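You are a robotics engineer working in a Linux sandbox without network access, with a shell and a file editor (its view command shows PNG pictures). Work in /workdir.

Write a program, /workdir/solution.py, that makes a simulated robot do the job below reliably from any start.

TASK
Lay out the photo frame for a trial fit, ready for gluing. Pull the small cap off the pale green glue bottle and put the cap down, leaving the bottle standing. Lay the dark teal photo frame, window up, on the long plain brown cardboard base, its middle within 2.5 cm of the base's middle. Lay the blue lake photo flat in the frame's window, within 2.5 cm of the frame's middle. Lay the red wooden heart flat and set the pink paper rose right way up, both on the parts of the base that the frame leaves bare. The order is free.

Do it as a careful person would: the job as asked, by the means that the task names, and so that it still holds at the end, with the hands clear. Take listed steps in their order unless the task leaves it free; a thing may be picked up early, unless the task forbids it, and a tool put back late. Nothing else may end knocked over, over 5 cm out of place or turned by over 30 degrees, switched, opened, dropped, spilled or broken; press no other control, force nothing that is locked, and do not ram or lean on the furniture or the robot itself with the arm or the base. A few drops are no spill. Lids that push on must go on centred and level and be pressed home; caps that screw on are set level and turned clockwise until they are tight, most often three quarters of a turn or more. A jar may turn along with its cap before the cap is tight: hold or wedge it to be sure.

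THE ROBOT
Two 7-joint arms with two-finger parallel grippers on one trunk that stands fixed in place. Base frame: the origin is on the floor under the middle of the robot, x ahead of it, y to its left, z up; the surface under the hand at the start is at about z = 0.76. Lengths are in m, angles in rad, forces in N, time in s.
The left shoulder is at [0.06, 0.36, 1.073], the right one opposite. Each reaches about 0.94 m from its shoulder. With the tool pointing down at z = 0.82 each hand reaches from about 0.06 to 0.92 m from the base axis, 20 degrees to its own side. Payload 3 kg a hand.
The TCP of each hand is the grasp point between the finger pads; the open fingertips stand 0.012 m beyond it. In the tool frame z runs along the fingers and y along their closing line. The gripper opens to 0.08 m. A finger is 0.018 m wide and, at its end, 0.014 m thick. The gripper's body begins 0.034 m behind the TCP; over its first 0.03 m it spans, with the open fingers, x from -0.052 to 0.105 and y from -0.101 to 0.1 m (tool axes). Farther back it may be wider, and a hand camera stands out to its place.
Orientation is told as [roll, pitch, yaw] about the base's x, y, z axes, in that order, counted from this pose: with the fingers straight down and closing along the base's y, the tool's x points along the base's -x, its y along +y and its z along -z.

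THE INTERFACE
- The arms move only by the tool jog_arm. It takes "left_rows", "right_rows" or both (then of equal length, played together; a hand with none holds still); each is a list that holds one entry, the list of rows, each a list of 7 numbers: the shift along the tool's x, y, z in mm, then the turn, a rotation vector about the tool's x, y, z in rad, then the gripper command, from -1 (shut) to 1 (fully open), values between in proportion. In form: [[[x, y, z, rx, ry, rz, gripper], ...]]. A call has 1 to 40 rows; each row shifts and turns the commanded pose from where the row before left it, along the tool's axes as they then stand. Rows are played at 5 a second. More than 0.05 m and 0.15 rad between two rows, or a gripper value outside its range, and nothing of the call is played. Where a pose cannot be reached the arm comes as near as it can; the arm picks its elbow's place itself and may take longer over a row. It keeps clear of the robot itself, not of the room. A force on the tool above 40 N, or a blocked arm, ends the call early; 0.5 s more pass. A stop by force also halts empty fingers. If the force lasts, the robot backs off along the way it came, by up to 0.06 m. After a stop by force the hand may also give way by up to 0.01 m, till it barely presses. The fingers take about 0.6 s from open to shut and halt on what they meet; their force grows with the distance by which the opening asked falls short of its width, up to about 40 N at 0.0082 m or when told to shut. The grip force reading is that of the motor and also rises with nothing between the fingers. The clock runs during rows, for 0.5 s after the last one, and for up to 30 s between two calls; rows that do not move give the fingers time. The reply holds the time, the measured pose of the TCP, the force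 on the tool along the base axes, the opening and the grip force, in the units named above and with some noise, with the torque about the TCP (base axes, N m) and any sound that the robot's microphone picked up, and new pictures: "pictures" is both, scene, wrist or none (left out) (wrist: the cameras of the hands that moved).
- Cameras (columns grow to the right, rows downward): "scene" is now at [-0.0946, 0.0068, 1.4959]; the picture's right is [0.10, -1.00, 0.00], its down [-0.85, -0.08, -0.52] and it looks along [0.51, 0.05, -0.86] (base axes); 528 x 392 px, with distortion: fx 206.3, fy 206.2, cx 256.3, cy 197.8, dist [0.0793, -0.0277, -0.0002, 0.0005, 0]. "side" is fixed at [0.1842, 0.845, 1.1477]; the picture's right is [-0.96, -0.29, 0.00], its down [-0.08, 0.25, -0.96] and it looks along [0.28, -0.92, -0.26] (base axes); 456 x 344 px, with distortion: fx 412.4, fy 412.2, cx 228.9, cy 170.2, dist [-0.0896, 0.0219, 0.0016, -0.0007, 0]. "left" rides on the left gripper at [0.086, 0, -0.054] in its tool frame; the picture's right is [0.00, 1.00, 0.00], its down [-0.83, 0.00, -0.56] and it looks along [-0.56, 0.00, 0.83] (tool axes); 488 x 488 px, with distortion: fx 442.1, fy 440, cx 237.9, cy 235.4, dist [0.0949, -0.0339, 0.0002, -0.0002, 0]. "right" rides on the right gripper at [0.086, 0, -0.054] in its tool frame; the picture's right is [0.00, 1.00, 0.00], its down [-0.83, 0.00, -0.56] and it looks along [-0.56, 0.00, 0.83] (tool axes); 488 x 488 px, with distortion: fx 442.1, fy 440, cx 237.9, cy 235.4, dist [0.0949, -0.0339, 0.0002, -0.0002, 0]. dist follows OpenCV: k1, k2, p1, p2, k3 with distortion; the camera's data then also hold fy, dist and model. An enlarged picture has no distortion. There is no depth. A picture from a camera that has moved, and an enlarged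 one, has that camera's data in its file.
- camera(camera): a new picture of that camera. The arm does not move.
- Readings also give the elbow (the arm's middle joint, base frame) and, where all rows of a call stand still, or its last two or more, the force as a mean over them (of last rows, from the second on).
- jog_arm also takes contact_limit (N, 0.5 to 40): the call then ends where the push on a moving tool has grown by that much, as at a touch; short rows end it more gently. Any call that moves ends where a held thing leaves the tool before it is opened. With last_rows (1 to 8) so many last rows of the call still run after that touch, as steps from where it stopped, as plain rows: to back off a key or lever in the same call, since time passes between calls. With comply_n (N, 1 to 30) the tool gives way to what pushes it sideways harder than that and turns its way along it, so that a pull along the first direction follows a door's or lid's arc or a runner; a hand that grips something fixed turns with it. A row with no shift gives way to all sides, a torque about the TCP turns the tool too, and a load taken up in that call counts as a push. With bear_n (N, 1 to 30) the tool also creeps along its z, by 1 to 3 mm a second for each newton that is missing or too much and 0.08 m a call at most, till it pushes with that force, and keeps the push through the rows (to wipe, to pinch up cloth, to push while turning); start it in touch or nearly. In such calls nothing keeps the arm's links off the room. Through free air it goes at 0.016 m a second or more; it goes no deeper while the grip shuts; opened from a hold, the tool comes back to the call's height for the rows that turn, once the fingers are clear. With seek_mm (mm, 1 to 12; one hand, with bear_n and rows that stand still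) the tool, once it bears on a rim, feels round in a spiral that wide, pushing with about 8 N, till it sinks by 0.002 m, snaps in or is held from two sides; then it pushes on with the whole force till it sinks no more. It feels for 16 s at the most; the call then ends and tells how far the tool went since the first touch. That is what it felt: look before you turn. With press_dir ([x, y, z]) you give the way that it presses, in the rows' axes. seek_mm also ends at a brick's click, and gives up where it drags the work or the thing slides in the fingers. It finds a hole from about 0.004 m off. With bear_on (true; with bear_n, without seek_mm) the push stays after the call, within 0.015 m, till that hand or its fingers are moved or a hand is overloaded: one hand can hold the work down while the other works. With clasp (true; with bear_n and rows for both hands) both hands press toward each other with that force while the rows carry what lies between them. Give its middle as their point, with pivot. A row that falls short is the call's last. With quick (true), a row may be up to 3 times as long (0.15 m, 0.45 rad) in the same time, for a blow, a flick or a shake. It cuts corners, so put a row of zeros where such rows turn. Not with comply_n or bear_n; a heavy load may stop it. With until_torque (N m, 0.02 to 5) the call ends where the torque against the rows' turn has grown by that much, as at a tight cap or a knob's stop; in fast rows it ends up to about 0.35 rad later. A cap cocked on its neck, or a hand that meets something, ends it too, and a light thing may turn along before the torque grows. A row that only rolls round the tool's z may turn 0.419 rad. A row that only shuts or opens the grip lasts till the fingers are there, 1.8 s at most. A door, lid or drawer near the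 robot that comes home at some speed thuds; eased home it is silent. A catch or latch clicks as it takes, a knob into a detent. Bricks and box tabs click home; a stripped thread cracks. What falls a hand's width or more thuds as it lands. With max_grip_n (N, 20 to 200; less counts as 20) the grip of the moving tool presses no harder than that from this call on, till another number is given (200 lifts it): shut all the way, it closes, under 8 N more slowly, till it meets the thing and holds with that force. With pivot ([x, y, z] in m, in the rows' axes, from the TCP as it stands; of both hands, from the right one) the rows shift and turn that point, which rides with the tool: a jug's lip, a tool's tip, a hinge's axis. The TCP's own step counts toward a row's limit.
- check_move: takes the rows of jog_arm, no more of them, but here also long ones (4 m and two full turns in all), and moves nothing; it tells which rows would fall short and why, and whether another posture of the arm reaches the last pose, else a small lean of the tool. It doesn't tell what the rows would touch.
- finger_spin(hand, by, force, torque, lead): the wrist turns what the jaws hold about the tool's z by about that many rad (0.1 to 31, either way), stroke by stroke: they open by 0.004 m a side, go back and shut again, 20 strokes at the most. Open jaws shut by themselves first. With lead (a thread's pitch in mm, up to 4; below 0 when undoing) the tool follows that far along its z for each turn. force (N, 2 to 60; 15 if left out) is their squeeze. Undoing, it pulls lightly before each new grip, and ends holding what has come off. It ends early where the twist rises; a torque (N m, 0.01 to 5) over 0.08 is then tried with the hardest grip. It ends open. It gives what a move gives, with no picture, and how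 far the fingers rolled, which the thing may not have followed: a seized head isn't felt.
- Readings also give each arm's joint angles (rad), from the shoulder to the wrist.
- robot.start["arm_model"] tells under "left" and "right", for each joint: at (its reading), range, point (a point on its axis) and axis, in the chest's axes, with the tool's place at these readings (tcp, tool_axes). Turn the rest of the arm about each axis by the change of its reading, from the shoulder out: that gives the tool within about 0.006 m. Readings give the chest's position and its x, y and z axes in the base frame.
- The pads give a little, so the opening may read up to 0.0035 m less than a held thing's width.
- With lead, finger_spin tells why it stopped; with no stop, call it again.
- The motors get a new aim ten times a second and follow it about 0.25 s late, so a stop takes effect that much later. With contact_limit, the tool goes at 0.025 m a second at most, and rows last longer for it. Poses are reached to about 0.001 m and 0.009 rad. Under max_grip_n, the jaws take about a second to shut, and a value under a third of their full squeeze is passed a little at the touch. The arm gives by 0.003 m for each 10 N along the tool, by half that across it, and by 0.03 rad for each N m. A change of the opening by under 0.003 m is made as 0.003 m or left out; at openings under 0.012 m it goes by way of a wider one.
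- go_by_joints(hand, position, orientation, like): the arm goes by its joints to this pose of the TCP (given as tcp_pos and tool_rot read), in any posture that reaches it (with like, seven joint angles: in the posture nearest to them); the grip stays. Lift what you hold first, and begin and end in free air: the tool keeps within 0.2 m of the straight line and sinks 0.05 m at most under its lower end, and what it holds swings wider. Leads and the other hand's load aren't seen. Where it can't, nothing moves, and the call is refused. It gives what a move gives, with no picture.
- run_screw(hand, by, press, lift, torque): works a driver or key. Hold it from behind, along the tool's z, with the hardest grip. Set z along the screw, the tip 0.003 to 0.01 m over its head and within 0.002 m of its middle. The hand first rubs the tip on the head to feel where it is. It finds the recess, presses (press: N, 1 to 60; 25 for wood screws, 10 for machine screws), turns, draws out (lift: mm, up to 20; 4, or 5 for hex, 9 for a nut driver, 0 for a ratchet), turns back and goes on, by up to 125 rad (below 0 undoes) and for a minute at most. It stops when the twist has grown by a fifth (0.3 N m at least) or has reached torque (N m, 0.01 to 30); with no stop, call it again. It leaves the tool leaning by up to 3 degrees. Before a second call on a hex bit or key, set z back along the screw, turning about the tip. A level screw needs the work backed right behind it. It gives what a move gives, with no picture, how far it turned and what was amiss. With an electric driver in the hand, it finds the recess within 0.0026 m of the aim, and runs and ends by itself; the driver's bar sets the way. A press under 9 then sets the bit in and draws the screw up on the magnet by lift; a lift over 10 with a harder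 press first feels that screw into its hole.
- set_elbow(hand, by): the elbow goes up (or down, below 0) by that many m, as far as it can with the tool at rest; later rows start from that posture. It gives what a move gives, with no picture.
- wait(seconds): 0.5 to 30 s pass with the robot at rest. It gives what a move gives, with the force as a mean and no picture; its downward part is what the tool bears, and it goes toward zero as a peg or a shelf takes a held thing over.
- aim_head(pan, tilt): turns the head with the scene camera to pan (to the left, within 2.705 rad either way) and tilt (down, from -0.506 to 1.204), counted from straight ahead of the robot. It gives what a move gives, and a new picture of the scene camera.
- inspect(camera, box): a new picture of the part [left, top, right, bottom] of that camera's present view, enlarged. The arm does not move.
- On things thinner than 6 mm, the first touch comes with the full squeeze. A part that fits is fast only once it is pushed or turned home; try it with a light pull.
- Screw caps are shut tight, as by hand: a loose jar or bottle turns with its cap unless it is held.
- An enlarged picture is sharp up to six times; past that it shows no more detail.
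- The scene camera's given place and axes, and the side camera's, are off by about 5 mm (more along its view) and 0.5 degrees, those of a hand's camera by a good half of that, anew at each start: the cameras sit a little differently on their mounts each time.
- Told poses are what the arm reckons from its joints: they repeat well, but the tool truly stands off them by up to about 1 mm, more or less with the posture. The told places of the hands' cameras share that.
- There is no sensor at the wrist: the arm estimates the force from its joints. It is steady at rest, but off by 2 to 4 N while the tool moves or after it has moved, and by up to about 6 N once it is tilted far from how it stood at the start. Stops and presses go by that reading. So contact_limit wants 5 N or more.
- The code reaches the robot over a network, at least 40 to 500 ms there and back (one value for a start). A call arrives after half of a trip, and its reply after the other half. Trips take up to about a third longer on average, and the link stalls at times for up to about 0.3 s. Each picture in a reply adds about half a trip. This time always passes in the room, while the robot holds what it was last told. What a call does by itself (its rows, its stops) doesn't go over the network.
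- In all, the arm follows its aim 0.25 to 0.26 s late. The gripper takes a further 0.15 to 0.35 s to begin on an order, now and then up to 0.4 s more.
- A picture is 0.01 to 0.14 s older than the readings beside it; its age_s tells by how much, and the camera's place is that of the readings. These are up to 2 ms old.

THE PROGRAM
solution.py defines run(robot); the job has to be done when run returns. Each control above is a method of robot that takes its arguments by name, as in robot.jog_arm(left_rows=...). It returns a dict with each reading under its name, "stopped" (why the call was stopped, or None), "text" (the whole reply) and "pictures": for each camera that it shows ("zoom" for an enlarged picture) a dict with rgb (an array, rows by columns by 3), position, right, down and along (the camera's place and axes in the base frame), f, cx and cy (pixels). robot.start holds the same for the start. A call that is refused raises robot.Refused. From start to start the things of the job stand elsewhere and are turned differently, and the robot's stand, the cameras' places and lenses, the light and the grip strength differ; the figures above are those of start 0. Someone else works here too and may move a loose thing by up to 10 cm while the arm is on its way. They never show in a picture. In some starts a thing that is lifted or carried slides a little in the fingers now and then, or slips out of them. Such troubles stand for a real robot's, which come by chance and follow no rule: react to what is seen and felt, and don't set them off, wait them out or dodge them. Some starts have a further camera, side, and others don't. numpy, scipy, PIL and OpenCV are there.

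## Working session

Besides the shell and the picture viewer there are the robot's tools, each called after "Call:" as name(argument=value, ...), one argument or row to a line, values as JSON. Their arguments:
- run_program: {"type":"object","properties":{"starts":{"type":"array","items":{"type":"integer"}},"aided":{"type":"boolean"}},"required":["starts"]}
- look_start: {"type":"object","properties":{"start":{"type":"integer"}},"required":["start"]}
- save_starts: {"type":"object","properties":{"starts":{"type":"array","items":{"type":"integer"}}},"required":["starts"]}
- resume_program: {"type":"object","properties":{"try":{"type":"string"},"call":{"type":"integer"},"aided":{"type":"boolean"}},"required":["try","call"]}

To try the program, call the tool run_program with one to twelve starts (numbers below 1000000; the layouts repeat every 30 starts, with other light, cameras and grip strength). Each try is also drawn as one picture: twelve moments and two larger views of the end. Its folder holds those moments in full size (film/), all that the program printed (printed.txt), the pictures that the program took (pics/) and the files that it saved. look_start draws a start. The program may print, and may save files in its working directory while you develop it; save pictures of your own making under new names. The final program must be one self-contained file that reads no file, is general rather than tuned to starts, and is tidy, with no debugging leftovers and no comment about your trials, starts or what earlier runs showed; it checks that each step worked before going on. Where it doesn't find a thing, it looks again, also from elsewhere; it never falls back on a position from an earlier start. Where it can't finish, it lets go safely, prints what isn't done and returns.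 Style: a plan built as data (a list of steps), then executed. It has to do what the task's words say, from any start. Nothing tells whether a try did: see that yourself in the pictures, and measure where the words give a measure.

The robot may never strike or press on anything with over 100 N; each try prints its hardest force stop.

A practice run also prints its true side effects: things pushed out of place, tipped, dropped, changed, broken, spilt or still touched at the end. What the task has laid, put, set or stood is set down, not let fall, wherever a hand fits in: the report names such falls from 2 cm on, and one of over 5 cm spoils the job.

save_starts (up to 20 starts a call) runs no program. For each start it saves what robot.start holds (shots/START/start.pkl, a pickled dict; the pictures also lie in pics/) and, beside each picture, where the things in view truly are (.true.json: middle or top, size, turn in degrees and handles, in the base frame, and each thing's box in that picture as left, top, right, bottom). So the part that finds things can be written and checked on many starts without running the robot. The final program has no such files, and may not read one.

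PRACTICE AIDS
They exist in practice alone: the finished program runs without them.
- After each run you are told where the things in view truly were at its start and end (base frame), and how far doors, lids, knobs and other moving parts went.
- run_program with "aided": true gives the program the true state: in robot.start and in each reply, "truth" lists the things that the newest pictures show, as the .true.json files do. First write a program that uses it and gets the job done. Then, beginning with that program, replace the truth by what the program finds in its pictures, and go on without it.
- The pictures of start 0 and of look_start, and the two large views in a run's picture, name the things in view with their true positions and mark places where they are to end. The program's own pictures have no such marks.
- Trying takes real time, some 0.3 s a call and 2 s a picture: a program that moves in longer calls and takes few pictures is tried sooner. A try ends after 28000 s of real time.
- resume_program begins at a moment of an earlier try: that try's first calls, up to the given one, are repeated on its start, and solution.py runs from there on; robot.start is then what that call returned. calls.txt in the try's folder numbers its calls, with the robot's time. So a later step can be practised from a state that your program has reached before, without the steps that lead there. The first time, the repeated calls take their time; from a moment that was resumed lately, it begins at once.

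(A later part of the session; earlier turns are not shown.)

View /workdir/runs/048_start600/film.png

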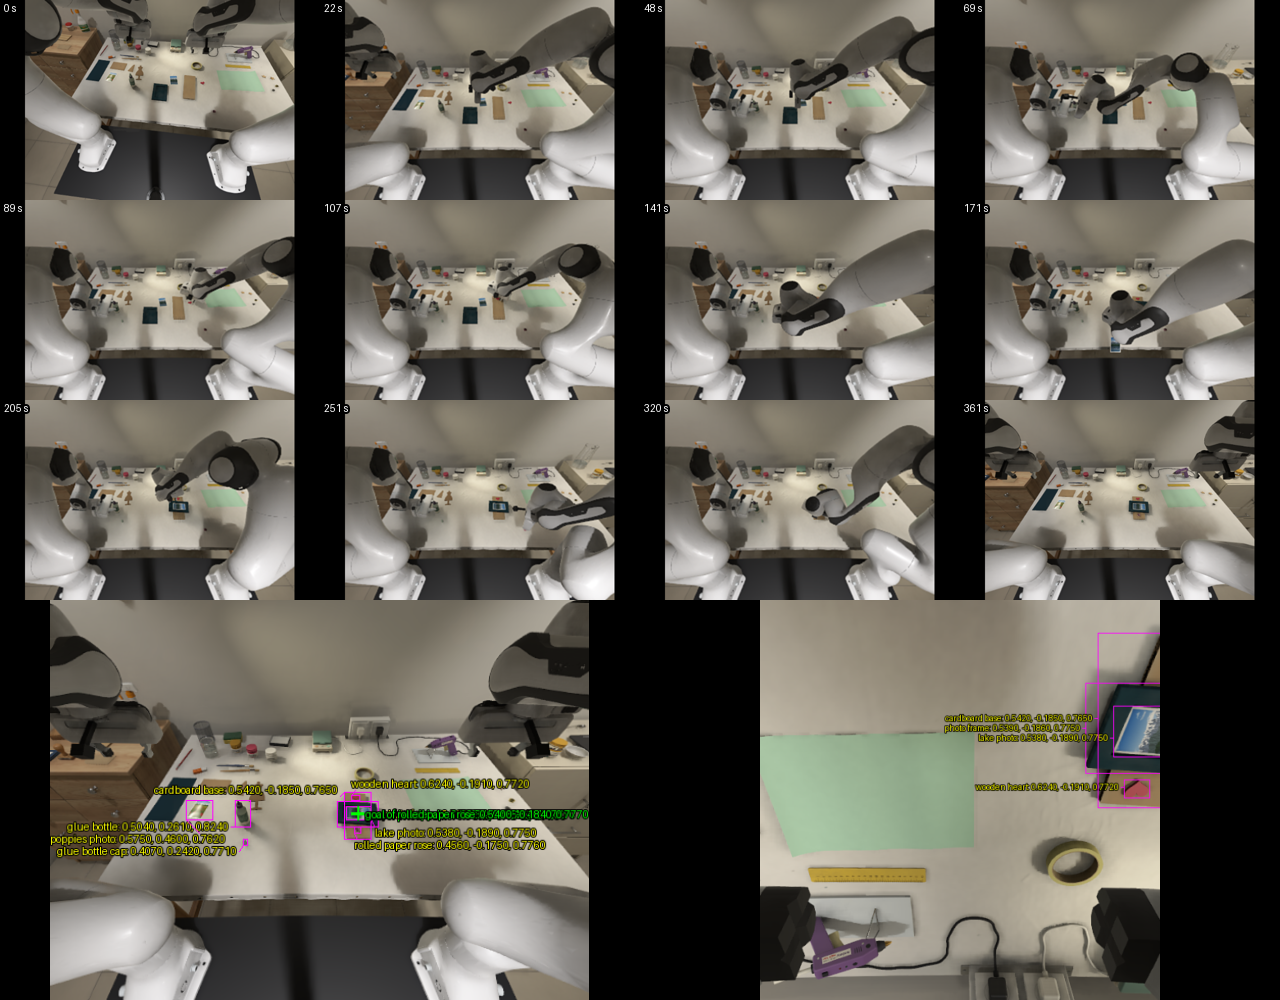

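```bash
cd /workdir && for d in runs/048_*; do echo "== $d $(md5sum < $d/solution.py | cut -c1-8)"; cat $d/printed.txt | head -40; done
```

```text
== runs/048_start600 414a08e5
Trying to set the rose right way up on the base: there was no good view of the rose.
All done.
== runs/048_start601 414a08e5
All done.
== runs/048_start602 414a08e5
Trying to lay the heart flat on the base: the heart is not in the fingers (opening 0.0000 m).
All done.
== runs/048_start604 414a08e5
All done.
== runs/048_start605 414a08e5
Trying to lay the frame on the base: the right hand did not get there: stopped in row 7 (right hand): the held thing left the tool; the commanded pose is now the measured one.
All done.
== runs/048_start606 414a08e5
All done.
== runs/048_start608 414a08e5
Trying to stand the bottle back in its place: the bottle has shifted in the fingers.
Trying to stand the bottle back in its place: the bottle has shifted in the fingers.
All done.
== runs/048_start610 414a08e5
Trying to lay the frame on the base: the right hand did not get there: stopped in row 24 (right hand): the held thing left the tool; the commanded pose is now the measured one.
All done.
== runs/048_start611 414a08e5
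All done.
== runs/048_start612 414a08e5
Trying to lay the heart flat on the base: the heart is not in the fingers (opening 0.0000 m).
All done.
== runs/048_start615 414a08e5
All done.
== runs/048_start618 414a08e5
All done.
```

```bash
cd /workdir && ls runs/048_start602/film | head -30; ls runs/048_start602/pics | tail -12; python3 - <<'E'
import glob
from PIL import Image, ImageDraw
ds=sorted(glob.glob('runs/048_*'))
W=Image.new('RGB',(4*400,3*400))
for i,d in enumerate(ds):
    ps=sorted(p for p in glob.glob(d+'/pics/*.png') if p.endswith(('right.png','left.png')))
    im=Image.open(ps[-1]).convert('RGB').resize((400,400))
    ImageDraw.Draw(im).text((4,4),d[-3:]+' '+ps[-1].split('/')[-1],fill=(255,255,0))
    W.paste(im,(i%4*400,i//4*400))
W.save('/tmp/last_hand_views.png')
E
```

```text
00_0s.png
01_20s.png
02_45s.png
03_61s.png
04_81s.png
05_107s.png
06_129s.png
07_170s.png
08_208s.png
09_247s.png
10_309s.png
11_351s.png
276_left.json
276_left.png
278_left.json
278_left.png
283_left.json
283_left.png
285_left.json
285_left.png
289_right.json
289_right.png
291_right.json
291_right.png
```

View /tmp/last_hand_views.png

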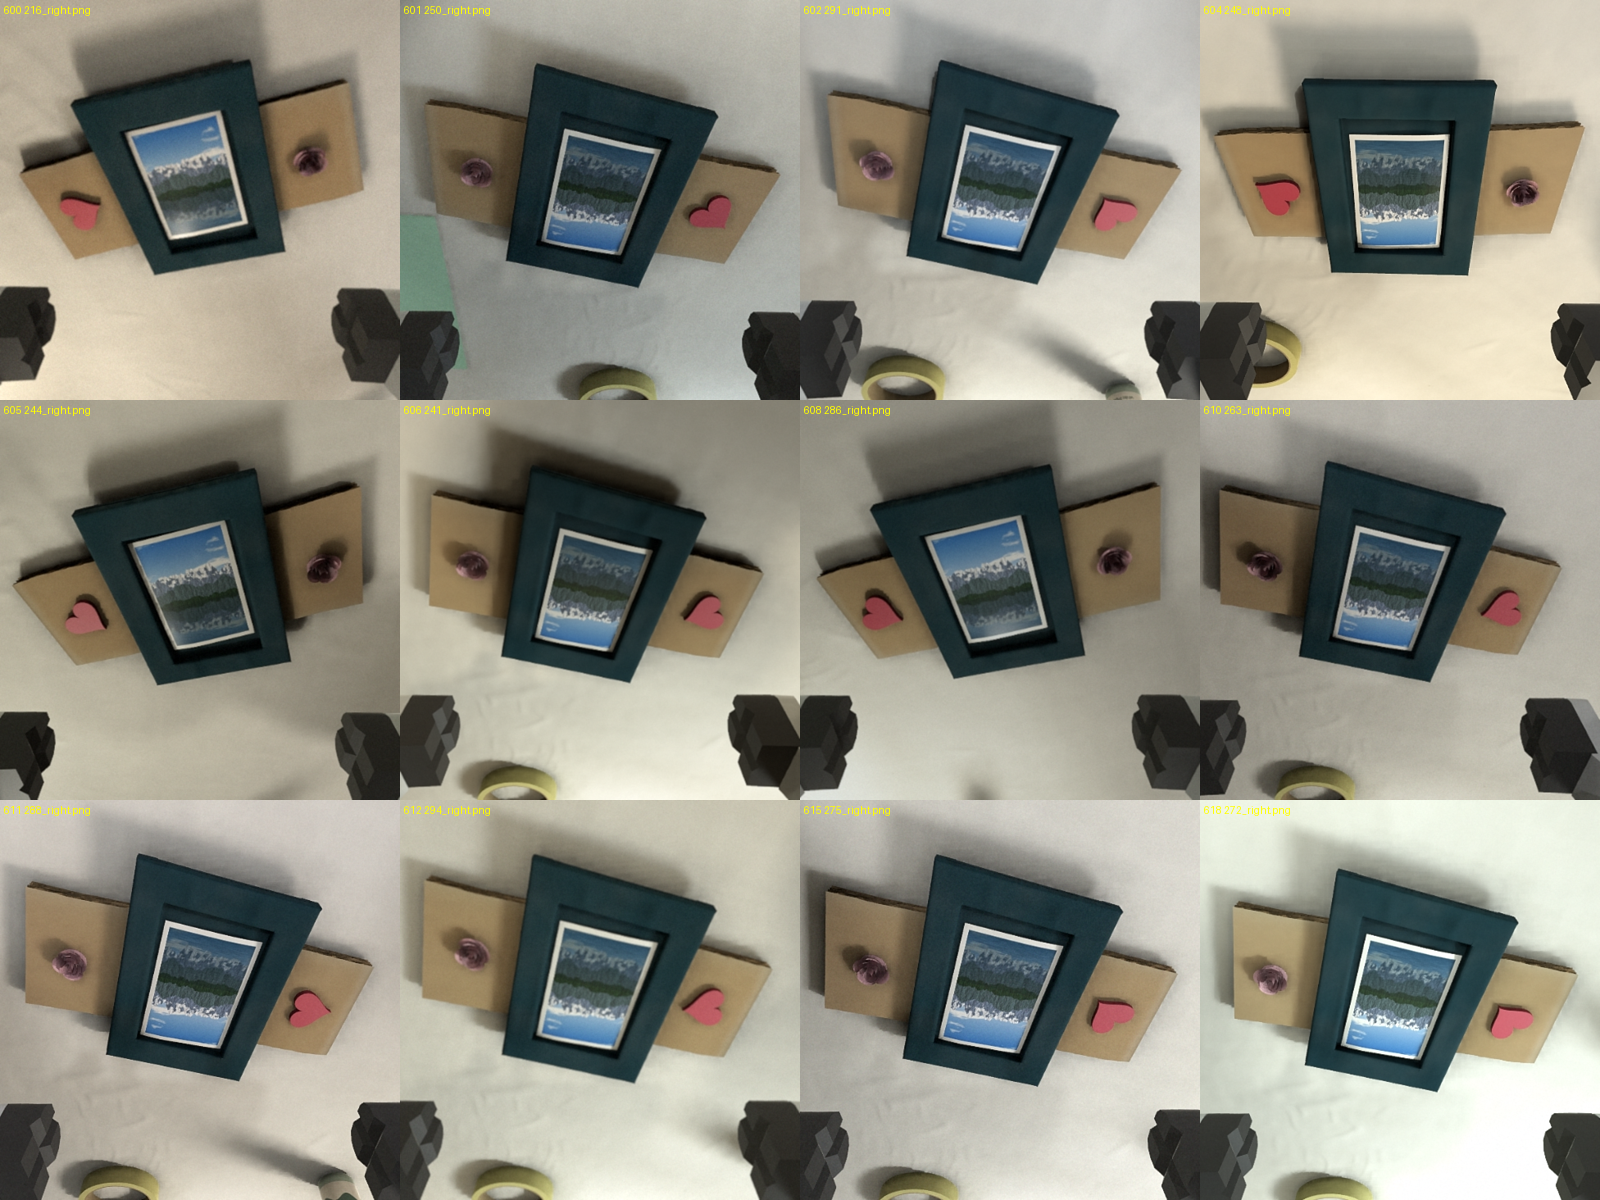

